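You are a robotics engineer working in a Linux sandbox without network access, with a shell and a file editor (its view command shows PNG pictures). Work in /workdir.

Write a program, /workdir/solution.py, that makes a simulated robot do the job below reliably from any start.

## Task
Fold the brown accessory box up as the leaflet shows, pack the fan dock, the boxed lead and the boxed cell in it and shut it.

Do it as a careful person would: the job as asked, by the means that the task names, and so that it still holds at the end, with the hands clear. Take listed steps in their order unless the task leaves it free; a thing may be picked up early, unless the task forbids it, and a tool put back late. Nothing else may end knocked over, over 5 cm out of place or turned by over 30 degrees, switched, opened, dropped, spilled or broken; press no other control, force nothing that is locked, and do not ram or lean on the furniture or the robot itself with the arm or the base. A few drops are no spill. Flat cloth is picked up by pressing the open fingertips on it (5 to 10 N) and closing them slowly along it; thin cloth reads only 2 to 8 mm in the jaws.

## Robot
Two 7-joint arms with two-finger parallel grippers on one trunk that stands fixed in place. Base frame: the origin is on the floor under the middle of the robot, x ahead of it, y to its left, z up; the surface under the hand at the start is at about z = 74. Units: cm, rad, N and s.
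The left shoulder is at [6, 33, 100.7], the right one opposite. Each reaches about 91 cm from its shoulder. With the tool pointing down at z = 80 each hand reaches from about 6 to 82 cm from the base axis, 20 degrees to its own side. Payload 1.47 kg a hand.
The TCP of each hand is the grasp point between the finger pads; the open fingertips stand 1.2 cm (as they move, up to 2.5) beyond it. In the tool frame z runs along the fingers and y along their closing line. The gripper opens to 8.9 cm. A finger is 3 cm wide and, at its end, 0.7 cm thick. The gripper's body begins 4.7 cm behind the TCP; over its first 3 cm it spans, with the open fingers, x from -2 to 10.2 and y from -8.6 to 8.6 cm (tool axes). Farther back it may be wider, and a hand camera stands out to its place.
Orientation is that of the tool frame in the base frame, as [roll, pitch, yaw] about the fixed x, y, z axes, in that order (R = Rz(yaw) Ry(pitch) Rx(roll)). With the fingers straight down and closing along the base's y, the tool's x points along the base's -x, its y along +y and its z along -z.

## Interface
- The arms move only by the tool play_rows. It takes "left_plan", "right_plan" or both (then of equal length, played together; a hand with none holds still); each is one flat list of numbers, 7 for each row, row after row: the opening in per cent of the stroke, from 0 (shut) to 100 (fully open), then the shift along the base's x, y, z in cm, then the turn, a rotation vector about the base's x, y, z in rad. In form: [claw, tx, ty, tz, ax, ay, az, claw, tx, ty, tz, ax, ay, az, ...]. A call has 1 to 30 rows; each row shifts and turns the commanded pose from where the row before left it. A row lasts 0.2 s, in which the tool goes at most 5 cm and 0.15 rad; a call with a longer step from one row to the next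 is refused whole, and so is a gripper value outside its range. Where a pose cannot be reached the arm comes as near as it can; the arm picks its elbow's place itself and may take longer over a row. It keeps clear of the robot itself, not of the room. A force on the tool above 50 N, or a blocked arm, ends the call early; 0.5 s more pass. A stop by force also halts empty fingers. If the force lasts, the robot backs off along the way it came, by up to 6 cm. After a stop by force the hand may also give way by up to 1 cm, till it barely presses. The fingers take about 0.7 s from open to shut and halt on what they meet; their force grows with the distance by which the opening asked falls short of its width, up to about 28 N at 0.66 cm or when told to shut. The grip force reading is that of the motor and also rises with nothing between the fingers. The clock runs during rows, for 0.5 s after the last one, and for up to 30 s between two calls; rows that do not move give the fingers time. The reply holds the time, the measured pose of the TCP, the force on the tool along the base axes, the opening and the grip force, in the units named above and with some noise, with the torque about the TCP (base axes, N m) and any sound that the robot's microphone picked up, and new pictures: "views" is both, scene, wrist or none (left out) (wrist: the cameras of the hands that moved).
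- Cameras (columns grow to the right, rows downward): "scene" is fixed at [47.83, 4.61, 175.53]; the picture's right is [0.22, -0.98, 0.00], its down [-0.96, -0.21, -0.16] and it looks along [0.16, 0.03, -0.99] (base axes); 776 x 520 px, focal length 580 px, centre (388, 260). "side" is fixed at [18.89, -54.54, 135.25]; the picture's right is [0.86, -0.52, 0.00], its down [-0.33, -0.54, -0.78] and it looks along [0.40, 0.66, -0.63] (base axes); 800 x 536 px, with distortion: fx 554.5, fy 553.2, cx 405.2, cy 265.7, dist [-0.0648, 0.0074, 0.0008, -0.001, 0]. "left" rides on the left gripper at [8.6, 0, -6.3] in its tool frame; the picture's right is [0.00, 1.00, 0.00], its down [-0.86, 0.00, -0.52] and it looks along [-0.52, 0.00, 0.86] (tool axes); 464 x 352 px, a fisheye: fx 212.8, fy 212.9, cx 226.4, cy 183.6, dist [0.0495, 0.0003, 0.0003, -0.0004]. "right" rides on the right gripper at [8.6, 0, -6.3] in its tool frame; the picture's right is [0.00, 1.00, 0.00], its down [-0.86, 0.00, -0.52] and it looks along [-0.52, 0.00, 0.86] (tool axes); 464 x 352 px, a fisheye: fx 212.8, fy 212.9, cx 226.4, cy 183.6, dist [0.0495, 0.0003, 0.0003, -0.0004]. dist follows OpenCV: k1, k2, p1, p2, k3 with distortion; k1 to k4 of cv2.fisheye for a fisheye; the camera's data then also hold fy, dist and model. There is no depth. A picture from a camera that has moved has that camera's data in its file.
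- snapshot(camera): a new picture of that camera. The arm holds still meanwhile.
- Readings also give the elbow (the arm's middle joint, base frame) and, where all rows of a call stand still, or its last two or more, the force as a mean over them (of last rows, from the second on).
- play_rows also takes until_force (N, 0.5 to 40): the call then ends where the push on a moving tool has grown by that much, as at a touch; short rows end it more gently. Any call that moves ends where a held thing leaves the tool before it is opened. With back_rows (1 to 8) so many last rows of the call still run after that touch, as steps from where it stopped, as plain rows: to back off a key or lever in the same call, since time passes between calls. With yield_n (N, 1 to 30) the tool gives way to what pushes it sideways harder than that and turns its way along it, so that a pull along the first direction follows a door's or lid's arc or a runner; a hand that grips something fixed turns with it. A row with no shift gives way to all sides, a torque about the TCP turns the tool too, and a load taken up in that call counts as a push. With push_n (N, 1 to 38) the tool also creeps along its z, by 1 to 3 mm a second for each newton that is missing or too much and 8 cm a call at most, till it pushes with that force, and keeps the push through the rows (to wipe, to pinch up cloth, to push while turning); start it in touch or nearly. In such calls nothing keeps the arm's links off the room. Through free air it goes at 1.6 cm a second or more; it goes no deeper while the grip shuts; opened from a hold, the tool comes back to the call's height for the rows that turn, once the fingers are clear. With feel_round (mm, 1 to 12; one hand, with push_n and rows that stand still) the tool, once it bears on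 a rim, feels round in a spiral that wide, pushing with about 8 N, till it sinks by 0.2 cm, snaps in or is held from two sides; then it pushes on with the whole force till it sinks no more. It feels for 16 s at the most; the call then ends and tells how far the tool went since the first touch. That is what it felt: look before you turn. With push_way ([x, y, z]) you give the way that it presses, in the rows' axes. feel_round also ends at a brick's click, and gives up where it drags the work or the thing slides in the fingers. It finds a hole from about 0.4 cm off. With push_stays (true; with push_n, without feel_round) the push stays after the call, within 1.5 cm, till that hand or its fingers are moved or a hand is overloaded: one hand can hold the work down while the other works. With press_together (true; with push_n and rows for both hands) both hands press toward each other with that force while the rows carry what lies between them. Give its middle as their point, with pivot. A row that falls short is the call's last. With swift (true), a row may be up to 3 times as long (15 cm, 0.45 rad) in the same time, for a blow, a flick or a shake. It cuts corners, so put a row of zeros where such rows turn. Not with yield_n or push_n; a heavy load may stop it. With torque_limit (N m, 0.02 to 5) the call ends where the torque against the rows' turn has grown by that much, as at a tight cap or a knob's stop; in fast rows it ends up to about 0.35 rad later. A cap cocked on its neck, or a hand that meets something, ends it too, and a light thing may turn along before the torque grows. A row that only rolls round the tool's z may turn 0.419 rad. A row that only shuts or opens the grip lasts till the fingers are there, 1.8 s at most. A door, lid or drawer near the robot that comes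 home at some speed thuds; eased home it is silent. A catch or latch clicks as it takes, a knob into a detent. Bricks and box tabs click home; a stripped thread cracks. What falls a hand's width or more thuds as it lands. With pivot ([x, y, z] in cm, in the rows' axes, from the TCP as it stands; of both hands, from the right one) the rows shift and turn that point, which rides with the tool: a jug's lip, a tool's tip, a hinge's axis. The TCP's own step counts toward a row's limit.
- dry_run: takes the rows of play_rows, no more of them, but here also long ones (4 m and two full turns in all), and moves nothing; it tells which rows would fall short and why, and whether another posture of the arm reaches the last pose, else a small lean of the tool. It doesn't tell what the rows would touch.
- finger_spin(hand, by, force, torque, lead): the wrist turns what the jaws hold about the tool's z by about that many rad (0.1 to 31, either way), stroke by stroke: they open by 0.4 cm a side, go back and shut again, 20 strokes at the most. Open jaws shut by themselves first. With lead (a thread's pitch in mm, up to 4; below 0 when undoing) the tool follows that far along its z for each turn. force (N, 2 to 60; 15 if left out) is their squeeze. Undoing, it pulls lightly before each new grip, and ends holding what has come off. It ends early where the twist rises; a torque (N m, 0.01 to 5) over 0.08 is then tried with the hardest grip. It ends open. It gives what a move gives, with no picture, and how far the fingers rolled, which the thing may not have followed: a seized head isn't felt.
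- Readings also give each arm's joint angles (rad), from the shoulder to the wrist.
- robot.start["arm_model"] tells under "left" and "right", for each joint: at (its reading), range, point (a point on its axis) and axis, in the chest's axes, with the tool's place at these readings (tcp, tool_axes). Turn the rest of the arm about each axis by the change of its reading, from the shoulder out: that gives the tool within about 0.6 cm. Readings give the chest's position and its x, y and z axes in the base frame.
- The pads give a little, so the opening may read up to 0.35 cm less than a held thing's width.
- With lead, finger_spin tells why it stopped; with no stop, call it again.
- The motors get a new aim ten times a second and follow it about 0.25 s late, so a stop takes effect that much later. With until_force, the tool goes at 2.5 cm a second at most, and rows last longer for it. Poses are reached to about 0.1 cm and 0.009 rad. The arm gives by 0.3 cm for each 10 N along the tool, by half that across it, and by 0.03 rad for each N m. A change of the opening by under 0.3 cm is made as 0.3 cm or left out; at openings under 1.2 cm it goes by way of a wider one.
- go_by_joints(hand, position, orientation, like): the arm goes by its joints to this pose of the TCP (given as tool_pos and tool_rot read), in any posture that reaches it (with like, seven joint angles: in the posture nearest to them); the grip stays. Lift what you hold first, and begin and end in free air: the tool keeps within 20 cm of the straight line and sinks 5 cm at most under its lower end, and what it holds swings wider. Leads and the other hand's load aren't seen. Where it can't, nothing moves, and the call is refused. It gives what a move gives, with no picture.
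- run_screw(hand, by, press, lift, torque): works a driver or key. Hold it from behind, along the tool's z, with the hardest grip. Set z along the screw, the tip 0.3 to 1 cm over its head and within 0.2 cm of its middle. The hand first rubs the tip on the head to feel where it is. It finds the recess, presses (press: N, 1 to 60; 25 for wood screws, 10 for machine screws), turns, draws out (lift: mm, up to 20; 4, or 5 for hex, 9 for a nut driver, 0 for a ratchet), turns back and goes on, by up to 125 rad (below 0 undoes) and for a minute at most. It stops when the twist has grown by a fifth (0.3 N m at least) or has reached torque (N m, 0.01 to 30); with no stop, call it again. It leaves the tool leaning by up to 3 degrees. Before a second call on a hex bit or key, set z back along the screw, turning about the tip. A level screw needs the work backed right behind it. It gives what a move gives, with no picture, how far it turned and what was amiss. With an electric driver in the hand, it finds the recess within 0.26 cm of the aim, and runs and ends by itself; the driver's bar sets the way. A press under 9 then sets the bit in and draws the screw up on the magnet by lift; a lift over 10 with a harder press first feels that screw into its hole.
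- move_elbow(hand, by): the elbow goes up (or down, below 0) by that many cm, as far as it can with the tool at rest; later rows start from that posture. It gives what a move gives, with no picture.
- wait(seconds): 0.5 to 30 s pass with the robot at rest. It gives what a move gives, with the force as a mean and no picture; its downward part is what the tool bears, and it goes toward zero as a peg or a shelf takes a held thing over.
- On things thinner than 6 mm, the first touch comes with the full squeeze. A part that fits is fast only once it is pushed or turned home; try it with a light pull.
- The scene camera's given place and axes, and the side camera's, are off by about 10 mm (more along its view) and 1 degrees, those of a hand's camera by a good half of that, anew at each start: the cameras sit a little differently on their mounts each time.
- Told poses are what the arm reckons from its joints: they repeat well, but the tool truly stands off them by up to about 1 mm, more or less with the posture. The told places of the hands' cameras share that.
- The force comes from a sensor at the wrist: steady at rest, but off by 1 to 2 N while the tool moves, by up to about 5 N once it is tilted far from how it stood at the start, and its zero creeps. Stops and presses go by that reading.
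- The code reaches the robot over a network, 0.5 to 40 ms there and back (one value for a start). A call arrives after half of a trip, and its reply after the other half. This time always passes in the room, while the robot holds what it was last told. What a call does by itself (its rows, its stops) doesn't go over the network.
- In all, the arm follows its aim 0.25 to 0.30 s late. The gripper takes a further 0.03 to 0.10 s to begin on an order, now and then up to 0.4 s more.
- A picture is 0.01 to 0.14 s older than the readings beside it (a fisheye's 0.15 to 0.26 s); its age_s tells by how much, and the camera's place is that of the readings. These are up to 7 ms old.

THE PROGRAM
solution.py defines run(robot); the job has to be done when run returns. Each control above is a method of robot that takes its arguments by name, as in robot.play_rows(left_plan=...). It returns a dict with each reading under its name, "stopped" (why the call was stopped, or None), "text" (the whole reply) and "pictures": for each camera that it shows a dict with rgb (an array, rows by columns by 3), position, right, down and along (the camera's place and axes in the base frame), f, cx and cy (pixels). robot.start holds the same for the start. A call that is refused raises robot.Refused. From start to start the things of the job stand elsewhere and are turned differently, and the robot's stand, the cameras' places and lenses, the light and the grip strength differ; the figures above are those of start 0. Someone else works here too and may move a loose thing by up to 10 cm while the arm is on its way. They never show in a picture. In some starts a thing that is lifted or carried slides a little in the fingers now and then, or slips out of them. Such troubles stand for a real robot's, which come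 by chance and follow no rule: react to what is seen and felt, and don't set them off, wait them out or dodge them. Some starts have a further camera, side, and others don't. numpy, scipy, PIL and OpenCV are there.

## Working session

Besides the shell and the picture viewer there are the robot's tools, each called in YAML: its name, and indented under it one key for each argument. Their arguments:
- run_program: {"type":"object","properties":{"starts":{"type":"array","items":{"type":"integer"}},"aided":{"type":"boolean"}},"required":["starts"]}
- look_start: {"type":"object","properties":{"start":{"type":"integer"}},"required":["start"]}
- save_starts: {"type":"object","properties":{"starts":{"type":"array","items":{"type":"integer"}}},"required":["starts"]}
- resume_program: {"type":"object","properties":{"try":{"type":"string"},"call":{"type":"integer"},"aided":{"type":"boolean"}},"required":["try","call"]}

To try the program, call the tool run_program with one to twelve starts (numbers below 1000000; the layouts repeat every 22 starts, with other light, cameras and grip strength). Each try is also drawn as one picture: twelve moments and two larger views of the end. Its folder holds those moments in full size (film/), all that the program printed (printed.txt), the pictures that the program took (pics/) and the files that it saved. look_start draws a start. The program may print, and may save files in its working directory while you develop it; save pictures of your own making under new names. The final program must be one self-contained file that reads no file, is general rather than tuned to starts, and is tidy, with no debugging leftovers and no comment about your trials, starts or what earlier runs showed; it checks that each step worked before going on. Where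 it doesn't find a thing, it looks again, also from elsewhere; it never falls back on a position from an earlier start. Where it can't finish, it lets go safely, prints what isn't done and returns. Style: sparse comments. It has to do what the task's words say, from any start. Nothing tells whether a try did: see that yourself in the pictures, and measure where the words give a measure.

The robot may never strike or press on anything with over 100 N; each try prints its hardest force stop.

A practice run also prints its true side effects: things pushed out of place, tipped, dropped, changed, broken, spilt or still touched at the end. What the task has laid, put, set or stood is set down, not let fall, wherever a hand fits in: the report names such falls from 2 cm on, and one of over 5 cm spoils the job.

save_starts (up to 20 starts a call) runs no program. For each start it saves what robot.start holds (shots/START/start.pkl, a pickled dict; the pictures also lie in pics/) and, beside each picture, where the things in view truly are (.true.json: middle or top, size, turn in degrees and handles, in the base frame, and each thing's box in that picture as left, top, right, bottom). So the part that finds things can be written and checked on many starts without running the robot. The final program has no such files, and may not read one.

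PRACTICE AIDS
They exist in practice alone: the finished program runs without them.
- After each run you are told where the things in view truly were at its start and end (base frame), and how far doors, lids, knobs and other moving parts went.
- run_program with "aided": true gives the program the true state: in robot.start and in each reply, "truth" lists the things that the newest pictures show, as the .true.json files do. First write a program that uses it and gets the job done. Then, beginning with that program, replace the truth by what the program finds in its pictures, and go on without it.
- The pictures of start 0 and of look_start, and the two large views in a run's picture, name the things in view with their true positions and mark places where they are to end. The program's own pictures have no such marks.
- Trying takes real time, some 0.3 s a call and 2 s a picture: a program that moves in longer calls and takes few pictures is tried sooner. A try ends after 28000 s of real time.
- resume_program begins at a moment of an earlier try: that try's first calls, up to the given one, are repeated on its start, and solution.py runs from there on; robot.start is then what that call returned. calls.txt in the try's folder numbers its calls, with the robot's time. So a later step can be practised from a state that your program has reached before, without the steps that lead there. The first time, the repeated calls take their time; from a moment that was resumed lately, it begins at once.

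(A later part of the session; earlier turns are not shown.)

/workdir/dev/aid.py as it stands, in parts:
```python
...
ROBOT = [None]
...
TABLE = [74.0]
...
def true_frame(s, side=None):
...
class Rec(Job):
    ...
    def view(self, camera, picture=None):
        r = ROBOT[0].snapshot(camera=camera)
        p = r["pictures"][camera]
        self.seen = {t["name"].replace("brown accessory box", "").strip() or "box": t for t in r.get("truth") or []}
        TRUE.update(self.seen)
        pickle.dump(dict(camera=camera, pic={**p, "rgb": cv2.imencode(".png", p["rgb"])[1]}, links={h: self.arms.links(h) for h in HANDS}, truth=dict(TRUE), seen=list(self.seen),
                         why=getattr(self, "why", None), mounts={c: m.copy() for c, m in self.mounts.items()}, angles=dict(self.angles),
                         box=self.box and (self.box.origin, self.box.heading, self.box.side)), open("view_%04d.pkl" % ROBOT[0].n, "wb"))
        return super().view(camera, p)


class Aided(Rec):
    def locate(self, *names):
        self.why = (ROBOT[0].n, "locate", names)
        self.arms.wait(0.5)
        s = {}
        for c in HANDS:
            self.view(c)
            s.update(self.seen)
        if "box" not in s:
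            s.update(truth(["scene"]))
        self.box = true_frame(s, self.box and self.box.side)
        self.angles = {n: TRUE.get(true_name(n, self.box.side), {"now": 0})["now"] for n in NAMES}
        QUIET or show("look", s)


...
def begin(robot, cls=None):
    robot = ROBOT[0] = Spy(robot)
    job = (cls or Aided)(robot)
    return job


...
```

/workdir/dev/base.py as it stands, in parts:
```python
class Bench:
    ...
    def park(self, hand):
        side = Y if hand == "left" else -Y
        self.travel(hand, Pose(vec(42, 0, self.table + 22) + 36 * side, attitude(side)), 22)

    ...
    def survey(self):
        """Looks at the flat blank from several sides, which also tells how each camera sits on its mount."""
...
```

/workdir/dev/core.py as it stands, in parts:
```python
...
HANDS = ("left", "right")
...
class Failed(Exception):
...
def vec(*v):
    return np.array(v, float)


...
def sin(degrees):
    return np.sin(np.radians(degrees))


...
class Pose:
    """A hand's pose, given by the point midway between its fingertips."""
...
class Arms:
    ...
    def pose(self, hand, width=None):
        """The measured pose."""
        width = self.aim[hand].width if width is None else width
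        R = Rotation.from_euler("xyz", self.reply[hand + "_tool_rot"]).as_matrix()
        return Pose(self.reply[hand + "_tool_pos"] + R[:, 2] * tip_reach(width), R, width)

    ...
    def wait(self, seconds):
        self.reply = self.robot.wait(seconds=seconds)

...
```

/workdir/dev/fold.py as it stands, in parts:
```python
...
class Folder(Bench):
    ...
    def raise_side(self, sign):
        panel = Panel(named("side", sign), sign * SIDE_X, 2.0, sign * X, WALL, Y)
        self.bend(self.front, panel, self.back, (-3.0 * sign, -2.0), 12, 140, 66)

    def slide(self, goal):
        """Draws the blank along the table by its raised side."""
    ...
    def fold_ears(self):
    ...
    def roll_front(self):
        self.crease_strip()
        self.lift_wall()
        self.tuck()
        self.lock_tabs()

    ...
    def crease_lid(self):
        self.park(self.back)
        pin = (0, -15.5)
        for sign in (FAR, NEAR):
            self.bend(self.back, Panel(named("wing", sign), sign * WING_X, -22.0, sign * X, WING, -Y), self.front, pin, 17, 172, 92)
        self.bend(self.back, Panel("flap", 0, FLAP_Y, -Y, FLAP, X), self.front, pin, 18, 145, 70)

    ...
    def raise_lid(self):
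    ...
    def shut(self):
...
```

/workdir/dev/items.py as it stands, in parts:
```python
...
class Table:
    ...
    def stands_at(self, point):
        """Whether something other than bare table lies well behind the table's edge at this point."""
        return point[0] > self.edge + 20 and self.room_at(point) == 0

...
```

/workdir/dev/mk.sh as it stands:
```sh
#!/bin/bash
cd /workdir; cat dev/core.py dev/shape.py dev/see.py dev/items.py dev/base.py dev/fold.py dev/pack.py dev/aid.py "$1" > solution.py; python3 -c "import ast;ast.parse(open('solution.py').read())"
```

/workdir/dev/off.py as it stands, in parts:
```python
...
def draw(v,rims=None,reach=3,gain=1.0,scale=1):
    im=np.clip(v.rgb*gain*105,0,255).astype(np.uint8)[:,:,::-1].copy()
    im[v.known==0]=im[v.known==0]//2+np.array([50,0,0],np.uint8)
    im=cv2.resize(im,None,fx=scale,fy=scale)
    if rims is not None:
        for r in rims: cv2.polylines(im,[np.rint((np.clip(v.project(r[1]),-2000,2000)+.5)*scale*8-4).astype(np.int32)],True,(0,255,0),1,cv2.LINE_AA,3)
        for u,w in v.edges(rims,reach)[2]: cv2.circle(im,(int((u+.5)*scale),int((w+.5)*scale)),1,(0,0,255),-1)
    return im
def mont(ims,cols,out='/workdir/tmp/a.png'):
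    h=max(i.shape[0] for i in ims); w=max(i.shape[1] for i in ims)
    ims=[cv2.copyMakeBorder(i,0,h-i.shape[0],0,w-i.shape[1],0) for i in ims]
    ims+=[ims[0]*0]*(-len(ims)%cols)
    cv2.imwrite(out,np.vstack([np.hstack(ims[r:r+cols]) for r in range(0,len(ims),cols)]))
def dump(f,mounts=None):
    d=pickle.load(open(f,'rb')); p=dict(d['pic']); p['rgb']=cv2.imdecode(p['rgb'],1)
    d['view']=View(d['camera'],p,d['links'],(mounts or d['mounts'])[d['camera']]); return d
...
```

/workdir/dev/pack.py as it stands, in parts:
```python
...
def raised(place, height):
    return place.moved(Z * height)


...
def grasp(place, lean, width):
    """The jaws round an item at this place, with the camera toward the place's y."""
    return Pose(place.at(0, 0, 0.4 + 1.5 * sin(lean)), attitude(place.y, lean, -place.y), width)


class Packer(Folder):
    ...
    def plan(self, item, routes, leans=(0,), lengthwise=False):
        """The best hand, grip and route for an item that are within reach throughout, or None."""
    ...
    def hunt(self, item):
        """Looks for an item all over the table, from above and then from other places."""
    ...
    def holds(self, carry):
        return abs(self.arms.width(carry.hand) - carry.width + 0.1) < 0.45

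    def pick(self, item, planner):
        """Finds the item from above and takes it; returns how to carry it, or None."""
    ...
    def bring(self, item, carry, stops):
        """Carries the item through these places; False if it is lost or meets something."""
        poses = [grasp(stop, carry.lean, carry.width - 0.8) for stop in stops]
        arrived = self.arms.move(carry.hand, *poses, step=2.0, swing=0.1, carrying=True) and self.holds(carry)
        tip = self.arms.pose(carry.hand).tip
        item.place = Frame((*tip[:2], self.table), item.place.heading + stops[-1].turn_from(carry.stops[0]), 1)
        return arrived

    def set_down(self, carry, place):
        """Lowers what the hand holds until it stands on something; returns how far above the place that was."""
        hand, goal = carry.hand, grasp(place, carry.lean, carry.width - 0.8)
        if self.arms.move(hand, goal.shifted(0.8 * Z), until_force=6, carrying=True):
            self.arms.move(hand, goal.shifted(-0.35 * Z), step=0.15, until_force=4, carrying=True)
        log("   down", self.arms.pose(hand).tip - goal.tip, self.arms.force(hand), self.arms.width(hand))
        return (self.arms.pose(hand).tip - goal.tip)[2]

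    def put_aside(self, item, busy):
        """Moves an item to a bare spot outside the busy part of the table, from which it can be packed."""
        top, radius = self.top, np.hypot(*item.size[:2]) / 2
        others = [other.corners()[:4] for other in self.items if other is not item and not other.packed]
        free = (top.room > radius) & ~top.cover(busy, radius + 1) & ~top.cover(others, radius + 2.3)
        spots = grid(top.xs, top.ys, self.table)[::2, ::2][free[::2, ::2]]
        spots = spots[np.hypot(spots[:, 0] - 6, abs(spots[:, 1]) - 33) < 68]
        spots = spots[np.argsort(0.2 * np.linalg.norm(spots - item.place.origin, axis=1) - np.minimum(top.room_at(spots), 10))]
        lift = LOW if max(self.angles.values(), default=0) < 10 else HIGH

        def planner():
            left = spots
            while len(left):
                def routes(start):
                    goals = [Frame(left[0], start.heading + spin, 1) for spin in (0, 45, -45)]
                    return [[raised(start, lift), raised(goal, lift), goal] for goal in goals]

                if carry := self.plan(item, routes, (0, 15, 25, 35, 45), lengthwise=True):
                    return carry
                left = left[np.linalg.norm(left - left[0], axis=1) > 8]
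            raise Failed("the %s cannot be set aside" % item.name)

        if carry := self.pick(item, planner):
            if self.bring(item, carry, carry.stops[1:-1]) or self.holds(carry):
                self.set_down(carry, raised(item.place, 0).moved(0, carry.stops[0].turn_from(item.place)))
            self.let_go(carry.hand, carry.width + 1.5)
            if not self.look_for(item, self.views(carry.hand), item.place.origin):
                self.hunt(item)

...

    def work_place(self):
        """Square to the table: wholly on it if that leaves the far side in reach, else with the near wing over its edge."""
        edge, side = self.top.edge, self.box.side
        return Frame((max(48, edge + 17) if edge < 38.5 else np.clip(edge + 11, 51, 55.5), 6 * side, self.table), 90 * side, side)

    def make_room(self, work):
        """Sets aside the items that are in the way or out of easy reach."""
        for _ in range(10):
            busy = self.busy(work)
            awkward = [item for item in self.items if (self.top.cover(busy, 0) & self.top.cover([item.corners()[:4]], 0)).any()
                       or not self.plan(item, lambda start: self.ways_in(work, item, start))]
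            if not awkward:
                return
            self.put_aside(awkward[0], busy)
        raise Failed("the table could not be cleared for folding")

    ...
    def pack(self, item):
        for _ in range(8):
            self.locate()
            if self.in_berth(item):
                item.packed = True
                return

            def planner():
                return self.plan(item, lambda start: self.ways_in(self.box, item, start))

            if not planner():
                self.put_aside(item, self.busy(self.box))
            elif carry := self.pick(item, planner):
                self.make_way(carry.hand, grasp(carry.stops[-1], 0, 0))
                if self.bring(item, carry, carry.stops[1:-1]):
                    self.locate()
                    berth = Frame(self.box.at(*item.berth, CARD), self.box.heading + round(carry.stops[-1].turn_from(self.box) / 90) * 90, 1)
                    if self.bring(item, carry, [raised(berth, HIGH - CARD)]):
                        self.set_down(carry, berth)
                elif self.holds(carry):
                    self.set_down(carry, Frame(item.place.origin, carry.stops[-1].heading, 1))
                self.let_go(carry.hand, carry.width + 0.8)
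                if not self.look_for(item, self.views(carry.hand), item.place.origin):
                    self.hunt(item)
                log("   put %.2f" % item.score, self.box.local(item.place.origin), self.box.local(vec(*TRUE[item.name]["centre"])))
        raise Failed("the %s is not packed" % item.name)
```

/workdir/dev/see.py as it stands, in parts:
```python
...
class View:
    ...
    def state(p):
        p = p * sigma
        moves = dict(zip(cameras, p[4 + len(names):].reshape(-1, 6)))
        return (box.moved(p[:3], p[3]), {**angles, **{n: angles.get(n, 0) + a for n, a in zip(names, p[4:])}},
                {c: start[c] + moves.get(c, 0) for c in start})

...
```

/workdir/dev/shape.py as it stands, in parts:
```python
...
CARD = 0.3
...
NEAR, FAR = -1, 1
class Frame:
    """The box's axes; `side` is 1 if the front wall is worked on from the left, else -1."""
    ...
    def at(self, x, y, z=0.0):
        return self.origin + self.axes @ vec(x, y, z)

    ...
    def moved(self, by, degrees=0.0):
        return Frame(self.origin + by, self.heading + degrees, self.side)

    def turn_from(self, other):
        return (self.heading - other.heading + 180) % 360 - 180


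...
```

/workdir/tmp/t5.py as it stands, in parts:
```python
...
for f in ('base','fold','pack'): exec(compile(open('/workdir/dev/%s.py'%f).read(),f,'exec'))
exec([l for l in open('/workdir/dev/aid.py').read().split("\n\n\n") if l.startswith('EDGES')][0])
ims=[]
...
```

View /workdir/tmp/a.png

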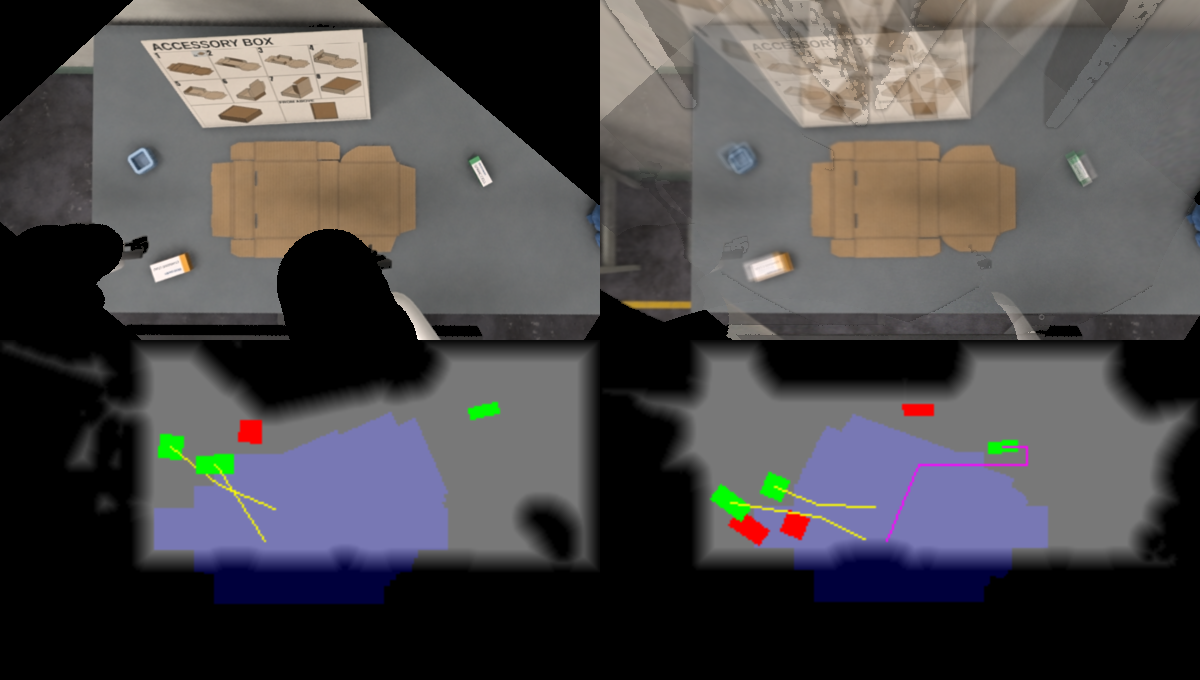

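```bash
cd /workdir; python3 - <<'E'
s=open('/workdir/dev/pack.py').read()
a=s.index("        def planner():\n            left = spots"); b=s.index("        if carry := self.pick(item, planner):")
s=s[:a]+'''        choice = []
        while len(spots) and len(choice) < 6:
            choice.append(spots[0])
            spots = spots[np.linalg.norm(spots - spots[0], axis=1) > 10]

        def planner():
            for spot in [*choice, self.box.at(0, 0, CARD)]:
                def routes(start):
                    goals = [Frame(spot, start.heading + spin, 1) for spin in (0, 45, -45)]
                    return [[raised(start, lift), raised(goal, lift), goal] for goal in goals]

                if carry := self.plan(item, routes, (0, 15, 25, 35), lengthwise=True):
                    return carry
            raise Failed("the %s cannot be set aside" % item.name)

'''+s[b:]
a=s.index("    def work_place(self):"); b=s.index("    def make_room(")
s=s[:a]+'''    def work_place(self):
        """Square to the table, and wholly on it if that leaves the far side in reach and clear of the leaflet."""
        top, side = self.top, self.box.side
        x = max(48, top.edge + 17) if top.edge < 38.5 else np.clip(top.edge + 11, 51, 55.5)
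        while x > max(43, top.edge + 11) and any(top.stands_at(vec(x + 22.5, side * y)) for y in range(-20, 21, 4)):
            x -= 0.5
        return Frame((x, 6 * side, self.table), 90 * side, side)

'''+s[b:]
s=s.replace('''            if self.bring(item, carry, carry.stops[1:-1]) or self.holds(carry):
                self.set_down(carry, raised(item.place, 0).moved(0, carry.stops[0].turn_from(item.place)))
''','''            if self.bring(item, carry, carry.stops[1:-1]) or self.holds(carry):
                self.set_down(carry, item.place.origin)
''')
s=s.replace('''                        self.set_down(carry, berth)
                elif self.holds(carry):
                    self.set_down(carry, Frame(item.place.origin, carry.stops[-1].heading, 1))
''','''                        self.set_down(carry, berth.origin)
                elif self.holds(carry):
                    self.set_down(carry, item.place.origin)
''')
s=s.replace('''    def set_down(self, carry, place):
        """Lowers what the hand holds until it stands on something; returns how far above the place that was."""
        hand, goal = carry.hand, grasp(place, carry.lean, carry.width - 0.8)
''','''    def set_down(self, carry, spot):
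        """Lowers what the hand holds onto this spot, or until it stands on something."""
        hand, aim = carry.hand, self.arms.aim[carry.hand]
        goal = Pose(spot + Z * (0.4 + 1.5 * sin(carry.lean)), aim.R, aim.width)
''')
s=s.replace('''        return (self.arms.pose(hand).tip - goal.tip)[2]
''','')
s=s.replace('''        tip = self.arms.pose(carry.hand).tip
        item.place = Frame((*tip[:2], self.table), item.place.heading + stops[-1].turn_from(carry.stops[0]), 1)
''','''        item.place = Frame((*self.arms.pose(carry.hand).tip[:2], self.table), item.place.heading, 1)
''')
open('/workdir/dev/pack.py','w').write(s)
s=open('/workdir/dev/aid.py').read()
s=s[:s.index("EDGES = ")]+s[s.index("MODEL = "):]
s=s.replace('''        self.arms.wait(0.5)
        s = {}''','''        self.arms.wait(0.5)
        TABLE[0] = 74.0
        s = {}''')
s=s.replace('''        self.box = true_frame(s, self.box and self.box.side)
''','''        self.box = true_frame(s, self.box and self.box.side)
        self.why = (ROBOT[0].n, "other", ())
        pickle.dump(self.state(), open("state_%04d.pkl" % ROBOT[0].n, "wb"))
''')
s=s.replace('''class Aided(Rec):
''','''    def state(self):
        fr = lambda f: f and (f.origin, f.heading, f.side)
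        return dict(mounts=self.mounts, table=self.table, box=fr(self.box), angles=self.angles, holding=self.holding,
                    items=[(fr(i.place), i.packed) for i in self.items], top=self.top and (self.top.edge, self.top.room.astype(np.float16)))


class Aided(Rec):
''').replace("return super().view(camera, p)\n\n\n    def state","return super().view(camera, p)\n\n    def state")
open('/workdir/dev/aid.py','w').write(s)
E
cat > dev/m1.py <<'E'
def run(robot):
    j=begin(robot)
    try:
        j.survey()
        print("survey", j.box.origin, j.box.heading, j.top.edge, [i.score for i in j.items])
        for it in j.items:
            if not it.place: j.hunt(it)
        work=j.work_place()
        j.make_room(work)
        for h in HANDS: j.park(h)
        j.locate()
        j.raise_side(NEAR)
        j.slide(work)
        j.raise_side(FAR)
        j.fold_ears()
        j.roll_front()
        j.crease_lid()
        j.raise_lid()
        for it in j.items: j.pack(it)
        j.shut()
    except Failed as e:
        print("FAILED",e)
E
sed -i '/^exec(\[l for l in/d' tmp/t5.py; python3 tmp/t5.py | cut -c1-200 | sed -n '3p;10p;16p;18p'; dev/mk.sh dev/m1.py
```

```text
2 edge 36 [('dock', 'l', 5.4, 15, [73.0, 40.0]), ('lead', 'l', 4.4, 0, [47.0, 45.0]), ('cell', 'r', 2.6, 0, [59.0, -33.0])] [] 0.7s
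9 edge 42 [('dock', 'l', 5.4, 15, [73.0, 32.0]), ('lead', 'l', 4.4, 0, [57.29433248198531, -2.480905545356274]), ('lead', 'r', 4.4, 0, [68.0, -41.0]), ('cell', 'r', 7.4, 15, [69.0, -57.0])] [] 8.1s
15 edge 22 [] [] 0.3s
17 edge 36 [('dock', 'l', 5.4, 0, [73.0, 26.0]), ('lead', 'r', 4.4, 0, [49.0, -46.0]), ('cell', 'r', 2.6, 0, [67.0, -47.0])] [] 0.8s
```

run_program:
  starts: [0,18]
  aided: true

```text
start 0: the program ran to its end; ended at 859 s after 567 calls; force stops 0; side effects: none; picture: runs/063_start0/film.png
truly, at the start (base frame, cm): brown accessory box middle [61.3, 2.9, 74.1], turned 160.0 degrees; fan dock middle [53.6, 26.0, 75.0], turned 75.0 degrees; brown accessory box inside top [61.3, 2.7, 74.3], turned 160.0 degrees; boxed lead middle [52.9, 37.5, 74.9], turned 53.0 degrees; boxed cell middle [82.5, -5.2, 75.0], turned -88.0 degrees; brown accessory box right back ear middle [46.3, -2.9, 74.1], turned to 0.0 degrees (shut 90.0, open 0.0); brown accessory box right lid wing middle [43.7, -13.0, 74.1], turned to 0.0 degrees (shut 90.0, open 0.0); brown accessory box back wall middle [57.7, -7.1, 74.1], turned to -0.0 degrees (shut 90.0, open 0.0); brown accessory box lid middle [54.2, -16.6, 74.1], turned to 0.0 degrees (shut 90.0, open 0.0); brown accessory box right side middle [50.0, 7.1, 74.1], turned to 0.0 degrees (shut 90.0, open 0.0); brown accessory box lid flap middle [50.8, -25.6, 74.1], turned to 0.0 degrees (shut 90.0, open 0.0); brown accessory box left lid wing middle [64.4, -20.7, 74.1], turned to 0.0 degrees (shut 90.0, open 0.0); brown accessory box left back ear middle [69.0, -11.2, 74.1], turned to 0.0 degrees (shut 90.0, open 0.0); brown accessory box right front ear middle [53.7, 17.1, 74.1], turned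 to -0.0 degrees (shut 90.0, open 0.0); brown accessory box left side middle [72.7, -1.3, 74.1], turned to 0.0 degrees (shut 90.0, open 0.0); brown accessory box front wall middle [65.0, 12.8, 74.1], turned to -0.0 degrees (shut 90.0, open 0.0)
truly, at the end (base frame, cm): brown accessory box middle [53.7, 6.0, 74.1], turned -179.0 degrees; brown accessory box inside top [53.7, 5.9, 74.3], turned -179.0 degrees; brown accessory box lid middle [53.7, 5.3, 79.3], turned to 91.0 degrees (shut 90.0, open 0.0); brown accessory box wall top middle [53.6, 13.9, 79.1], turned to 83.9 degrees (shut 90.0, open 0.0); brown accessory box front wall middle [53.6, 14.2, 76.6], turned to 89.4 degrees (shut 90.0, open 0.0); brown accessory box lid flap middle [53.6, 13.1, 77.5], turned to 88.4 degrees (shut 90.0, open 0.0); brown accessory box inner wall middle [53.6, 13.5, 76.7], turned to 95.2 degrees (shut 90.0, open 0.0); brown accessory box back wall middle [53.7, -2.2, 76.6], turned to 87.3 degrees (shut 90.0, open 0.0); brown accessory box left front ear middle [60.3, 14.0, 76.6], turned to 89.6 degrees (shut 90.0, open 0.0); brown accessory box right lid wing middle [44.7, 5.6, 77.4], turned to 96.8 degrees (shut 90.0, open 0.0); brown accessory box left lid wing middle [62.6, 5.8, 77.4], turned to 97.4 degrees (shut 90.0, open 0.0); brown accessory box right back ear middle [46.8, -1.9, 76.6], turned to 89.5 degrees (shut 90.0, open 0.0); brown accessory box right side middle [44.0, 5.9, 76.6], turned to 89.5 degrees (shut 90.0, open 0.0); brown accessory box left back ear middle [60.7, -1.7, 76.6], turned to 89.4 degrees (shut 90.0, open 0.0); brown accessory box left side middle [63.3, 6.2, 76.6], turned to 89.5 degrees (shut 90.0, open 0.0)
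truly, parts that move: brown accessory box right back ear turns from 90 (shut) to 0 (open) degrees: 0 at the start, -4.8 to 156.5 on the way, 89.5 at the end; brown accessory box right lid wing turns from 90 (shut) to 0 (open) degrees: 0 at the start, -0.1 to 163 on the way, 96.8 at the end; brown accessory box back wall turns from 90 (shut) to 0 (open) degrees: -0 at the start, -0.2 to 90.6 on the way, 87.3 at the end; brown accessory box lid turns from 90 (shut) to 0 (open) degrees: 0 at the start, -0.6 to 92 on the way, 91 at the end; brown accessory box right side turns from 90 (shut) to 0 (open) degrees: 0 at the start, 0 to 136.9 on the way, 89.5 at the end; brown accessory box lid flap turns from 90 (shut) to 0 (open) degrees: 0 at the start, -0.1 to 140.8 on the way, 88.4 at the end; brown accessory box left lid wing turns from 90 (shut) to 0 (open) degrees: 0 at the start, 0 to 164.2 on the way, 97.4 at the end; brown accessory box left back ear turns from 90 (shut) to 0 (open) degrees: 0 at the start, -3.2 to 155.4 on the way, 89.4 at the end
1.3  3.9 -0.4] [rolled #280] 53.3 6.1 -179 t0 nS=80 fS=80 nFE=105 fFE=106 FW=91 WT=63 IW=1
4.28 [-0.5  3.7  4. ] [rolled #282]  nS=86 fS=86 nFE=108 fFE=108 WT=78 IW=7
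4.25 [-2.5  2.9  4.4] [rolled #285]  nS=91 fS=91 nFE=99 fFE=99 WT=93
3.89 [-3.3  3.5  7.4] [rolled #287]  nFE=93 fFE=94 WT=99 IW=13
3.37 [-4.   4.9 10.9] [rolled #289] 53.3 6.1 -180 t0 IW=25
2.84 [-1.6  3.8 10.5] [rolled #291]  nFE=91 fFE=91 IW=42
2.0 [-4.2 -1.2 13.1] [squeezed #300]  nFE=90 fFE=90 FW=89 WT=94 IW=66
0.95 [-4.3  3.  11.4] [squeezed #309] 53.4 6.1 -180 t0 WT=76 IW=104
NOTE 310 play_rows ['heard: click, click']
 [pulled #312]  FW=90 WT=81 IW=100
 [locked #315]  IW=98
   hold [-4.2  2.8 35.7] [  0.08 -15.54   0.71]
 [look #326]  
 [look #331]  
   floor 0.08 True (0.19 10 -0) (0.07 17 0) (0.08 17 1) (0.10 16 2)   top [ 9.6 -0.1  3.4] [prised #342]  fW=51
   swept [ 0.7 -0.7  3.4] [swept #349]  fW=164
 [look #356]  fW=98
 [look #360]  
   floor -0.14 True (0.20 8 4) (0.11 18 9) (0.08 20 9)   top [-15.8  -2.7   8.4] [prised #371] 53.5 6.0 -179 t0 nW=45
   swept [-1.7  0.7  3. ] [swept #378]  nW=163
 [look #385]  nW=97
 [look #389]  
   floor 0.06 True (0.01 4 3) (-0.09 12 6) (-0.12 19 3)   top [ -1.9 -13.    8. ] [prised #399] 53.5 6.1 -179 t0 FL=47
   swept [ 1.4 -2.7  0.7] [swept #406]  FL=141
 [look #413]  FL=83
   hold [-1.3  0.9 19.6] [0.1  8.31 5.06]
 [look #424]  
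 [lifted #430] 53.5 6.1 -179 t1 WT=83 LID=15 FL=81
 [released #434] 53.6 6.1 -179 t0 IW=96 LID=-1 FL=83
 [lid up #442] 53.6 6.0 -179 t1 BW=91 LID=15
 [lid free #446] 53.6 6.0 -179 t0 LID=0
 [look #449]  
   seen fan dock 0.86 [-0.3  0.1 -1.2] ('left', 5.4, 0)
   grip 5.4 [ 0.2 -0.2 -0.3]
 [look #463]  BW=43
   down [ 0.08 -0.02 -0.3 ] [ 0.3  0.1 -0.9] 5.4
   put 0.73 [ 4.44 -0.13  0.1 ] [ 5.1  -0.09  1.3 ]
 [look #473]  
 [look #476]  
   seen boxed lead 0.90 [-0.24 -0.16 -1.1 ] ('left', 4.4, 0)
   grip 4.32 [-0.1  0.  -1.3]
 [look #490]  
   down [ 0.08 -0.09 -0.37] [ 0.4 -0.2 -1. ] 4.32
   put 0.64 [-3.08  2.09  0.1 ] [-2.86  2.15  1.2 ]
 [look #500]  
 [look #503]  
   seen boxed cell 0.88 [ 0.08 -0.07 -1.2 ] ('right', 2.6, 0)
   grip 2.59 [1.2 0.2 0. ]
 [look #521]  
   down [-0.02  0.15 -0.24] [ 1.2  0.1 -0.4] 2.59
   put 0.51 [-3.61 -2.55  0.1 ] [-3.44 -2.75  1.3 ]
 [look #531]  
   hold [-3.3  0.6 20.6] [0.07 8.23 5.08]
 [look #542]  
 [up #548] 53.7 6.0 -179 t1 BW=91 LID=14
 [half #551] 53.7 6.0 -179 t0 LID=55
 [ajar #555]  LID=70
 [guided #559]  LID=75 FL=110
 [shut #567]  nBE=90 fBE=89 BW=87 LID=91 FL=88

start 18: the program ran to its end; ended at 179 s after 175 calls; force stops 0; side effects: none; picture: runs/063_start18/film.png
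truly, at the start (base frame, cm): brown accessory box middle [58.1, -4.8, 74.1], turned 44.0 degrees; fan dock middle [75.1, 29.9, 75.0], turned -30.0 degrees; brown accessory box inside top [58.0, -4.6, 74.3], turned 44.0 degrees; boxed lead middle [57.5, 36.4, 74.9], turned 76.0 degrees; boxed cell middle [63.3, -35.2, 75.0], turned -67.0 degrees; brown accessory box lid flap middle [37.2, 17.2, 74.1], turned to 0.0 degrees (shut 90.0, open 0.0); brown accessory box lid middle [43.8, 10.2, 74.1], turned to -0.0 degrees (shut 90.0, open 0.0); brown accessory box right lid wing middle [51.6, 18.1, 74.1], turned to 0.0 degrees (shut 90.0, open 0.0); brown accessory box left side middle [49.4, -13.1, 74.1], turned to 0.0 degrees (shut 90.0, open 0.0); brown accessory box back wall middle [50.8, 2.9, 74.1], turned to -0.0 degrees (shut 90.0, open 0.0); brown accessory box left lid wing middle [35.6, 2.8, 74.1], turned to 0.0 degrees (shut 90.0, open 0.0); brown accessory box left back ear middle [42.1, -5.5, 74.1], turned to 0.0 degrees (shut 90.0, open 0.0); brown accessory box right back ear middle [59.6, 11.2, 74.1], turned to 0.0 degrees (shut 90.0, open 0.0); brown accessory box left front ear middle [56.8, -20.9, 74.1], turned to -0.0 degrees (shut 90.0, open 0.0); brown accessory box front wall middle [65.5, -12.4, 74.1], turned to -0.0 degrees (shut 90.0, open 0.0); brown accessory box right side middle [66.9, 3.6, 74.1], turned to 0.0 degrees (shut 90.0, open 0.0)
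truly, at the end (base frame, cm): brown accessory box middle [58.1, -4.8, 74.1], turned 44.0 degrees; fan dock middle [75.1, 29.9, 75.0], turned -30.0 degrees; brown accessory box inside top [58.0, -4.6, 74.3], turned 44.0 degrees; boxed lead middle [57.5, 36.4, 74.9], turned 76.0 degrees; boxed cell middle [63.3, -35.2, 75.0], turned -67.0 degrees; brown accessory box lid flap middle [37.2, 17.2, 74.1], turned to 0.0 degrees (shut 90.0, open 0.0); brown accessory box right lid wing middle [51.6, 18.1, 74.1], turned to 0.0 degrees (shut 90.0, open 0.0); brown accessory box left front ear middle [56.8, -20.9, 74.1], turned to -0.0 degrees (shut 90.0, open 0.0); brown accessory box left side middle [49.4, -13.1, 74.1], turned to 0.0 degrees (shut 90.0, open 0.0); brown accessory box lid middle [43.8, 10.2, 74.1], turned to -0.0 degrees (shut 90.0, open 0.0); brown accessory box right back ear middle [59.6, 11.2, 74.1], turned to 0.0 degrees (shut 90.0, open 0.0); brown accessory box left back ear middle [42.1, -5.5, 74.1], turned to 0.0 degrees (shut 90.0, open 0.0); brown accessory box front wall middle [65.5, -12.4, 74.1], turned to -0.0 degrees (shut 90.0, open 0.0); brown accessory box wall top middle [67.4, -14.5, 74.1], turned to -0.0 degrees (shut 90.0, open 0.0); brown accessory box inner wall middle [69.3, -16.4, 74.1], turned to -0.0 degrees (shut 90.0, open 0.0); brown accessory box left lid wing middle [35.6, 2.8, 74.1], turned to 0.0 degrees (shut 90.0, open 0.0)
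truly, parts that move: brown accessory box lid flap turns from 90 (shut) to 0 (open) degrees: 0 at the start, 0 to 0 on the way, 0 at the end; brown accessory box lid turns from 90 (shut) to 0 (open) degrees: -0 at the start, -0 to -0 on the way, -0 at the end; brown accessory box right lid wing turns from 90 (shut) to 0 (open) degrees: 0 at the start, 0 to 0 on the way, 0 at the end; brown accessory box left side turns from 90 (shut) to 0 (open) degrees: 0 at the start, 0 to 0 on the way, 0 at the end; brown accessory box back wall turns from 90 (shut) to 0 (open) degrees: -0 at the start, -0 to -0 on the way, -0 at the end; brown accessory box left lid wing turns from 90 (shut) to 0 (open) degrees: 0 at the start, 0 to 0 on the way, 0 at the end; brown accessory box left back ear turns from 90 (shut) to 0 (open) degrees: 0 at the start, 0 to 0 on the way, 0 at the end; brown accessory box right back ear turns from 90 (shut) to 0 (open) degrees: 0 at the start, 0 to 0 on the way, 0 at the end
survey [58.22 -4.76 73.95] -46.226967706874724 37.0 [np.float64(0.8095674200528106), np.float64(0.8114274330267737), np.float64(0.8814987315494557)]
FAILED the table could not be cleared for folding
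```

View /workdir/runs/063_start0/film.png

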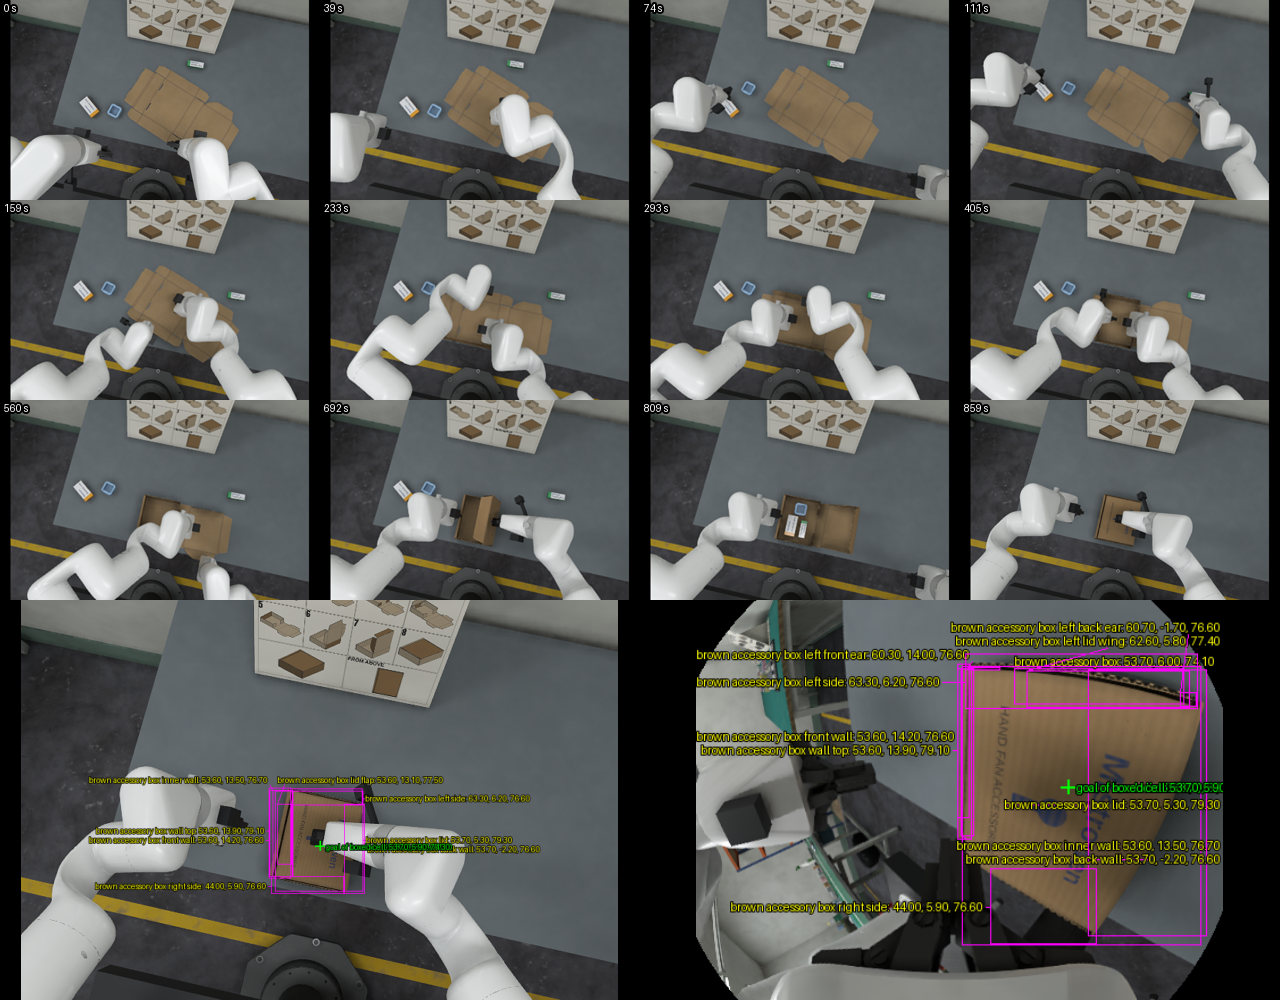

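```bash
cd /workdir; head -42 runs/063_start0/printed.txt | cut -c1-170; head -40 runs/063_start18/calls.txt | tail -12 | cut -c1-200; ls runs/063_start18/pics | tail -30 | tr '\n' ' '
```

```text
survey [61.36  2.99 73.8 ] 69.92987127740835 42.0 [np.float64(0.7377345837598607), np.float64(0.7011511891028025), np.float64(0.8696187315096808)]
   seen fan dock 0.68 [-0.12  0.03 -1.2 ] ('left', 5.4, 0)
   grip 5.4 [-0.2  0.  -0.2]
   down [ 0.    0.06 -0.27] [-0.1 -0.3  0.2] 5.4
   seen boxed lead 0.89 [-0.24 -0.2  -1.1 ] ('left', 4.4, 0)
   grip 4.32 [-0.2 -0.4 -0.2]
   down [ 0.02 -0.09 -0.17] [ 0.1 -0.4  0. ] 4.32
   seen boxed cell 0.78 [ 0.2   0.07 -1.2 ] ('right', 7.4, 25)
   grip 7.4 [ 0.2  0.  -0.7]
   down [-0.67 -0.07 -0.31] [ 0.3  0.1 -0.1] 7.4
 [look #83] 61.3 2.9 160 t0 
   hold [-2.7 -0.7 34.7] [ 3.16 -1.92  0.79]
 [look #91] 61.4 2.9 160 t0 
 [look #96]  
   floor 0.06 True (-0.04 7 5) (-0.13 13 8)   top [-9.1  3.9  5.9] [prised #105]  nS=54
   swept [-3.6  0.5  3.7] [swept #112]  nS=137 nFE=-5 nBE=-5
 [look #119]  nS=81 nFE=-1 nBE=-1
 [look #125]  
 [look #135] 53.1 6.0 -180 t0 
   hold [-4.6 -1.7 35.3] [-2.99 -2.13  0.77]
 [look #146]  
 [look #151]  
   floor 0.05 True (-0.09 5 2) (-0.21 13 -0) (-0.23 13 0) (-0.23 12 2)   top [ 6.8 -0.2  1.8] [prised #162]  fS=55
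   swept [2.6 0.7 4. ] [swept #169]  fS=136 fFE=-3 fBE=-3
 [look #176]  fS=80 fFE=-1 fBE=-1
   hold [-1.7 -0.4 15.4] [0.07 2.01 0.75]
 [look #187]  
 [look #191]  
   ear [-0.6  0.1  0.2] [ear held #197]  fS=72 fBE=155
 [look #203]  fS=70 fBE=91
   ear [ 1.2 -0.4 -0.3] [ear held #209] 53.2 6.0 -180 t0 nS=72 nBE=156
   hold [-3.7 -2.3 35.5] [ 0.08 -3.49  0.77]
 [look #222] 53.2 6.1 -180 t0 nBE=92
 [look #226]  
   ear [-0.4  0.5 -0.1] [ear held #232]  fS=80 fFE=136
 [look #238]  fFE=77
   ear [0.6 0.4 0.1] [ear held #244]  nS=81 nFE=136
 [look #252] 53.3 6.1 -180 t0 nFE=77
   floor 0.07 True (0.06 5 3) (0.03 8 6)[-0.2  7.4  3. ] [lift #260]  FW=2 WT=39 IW=17
 [over #263]  nFE=84 fFE=84 FW=5 WT=126 IW=11
0.29 [0.1 2.4 0.3] [clamped #266]  nFE=77 fFE=77 FW=1 WT=86 IW=4
 [free #273]  nS=77 fS=76 FW=36 WT=64 IW=-1
29 52.0 s play_rows
30 53.0 s wait
31 53.0 s snapshot
32 54.4 s play_rows
33 56.2 s play_rows
34 57.6 s go_by_joints
35 58.3 s go_by_joints
36 59.4 s wait
37 59.4 s snapshot
38 59.5 s snapshot
39 59.5 s snapshot
40 59.6 s snapshot
154_left.json 154_left.png 161_scene.json 161_scene.png 162_right.json 162_right.png 163_left.json 163_left.png 164_side.json 164_side.png 170_left.json 170_left.png 177_scene.json 177_scene.png 178_right.json 178_right.png 179_left.json 179_left.png 180_side.json 180_side.png 186_left.json 186_left.png 193_scene.json 193_scene.png 194_right.json 194_right.png 195_left.json 195_left.png 196_side.json 196_side.png 
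```

```bash
cd /workdir; cat > tmp/t7.py <<'E'
exec(open('/workdir/dev/off.py').read())
ims=[]
for f in ['runs/063_start18/view_0031.pkl']+[sorted(glob.glob('runs/063_start0/view_04[67]*.pkl'))[k] for k in (2,)]+sorted(glob.glob('runs/063_start0/view_052[6-9]*.pkl'))[:1]:
    d=dump(f); v=d['view']; print(f,d['camera'])
    ims+=[draw(v),(np.dstack([np.maximum(v.paint['white'],v.paint['blue']),np.maximum(v.paint['white'],v.paint['green']),np.maximum(v.paint['white'],v.paint['orange'])])*255).astype(np.uint8),cv2.cvtColor((v.card*255).astype(np.uint8),cv2.COLOR_GRAY2BGR)]
mont(ims,3)
E
python3 tmp/t7.py
```

```text
runs/063_start18/view_0031.pkl left
runs/063_start0/view_0470.pkl left
runs/063_start0/view_0528.pkl right
```

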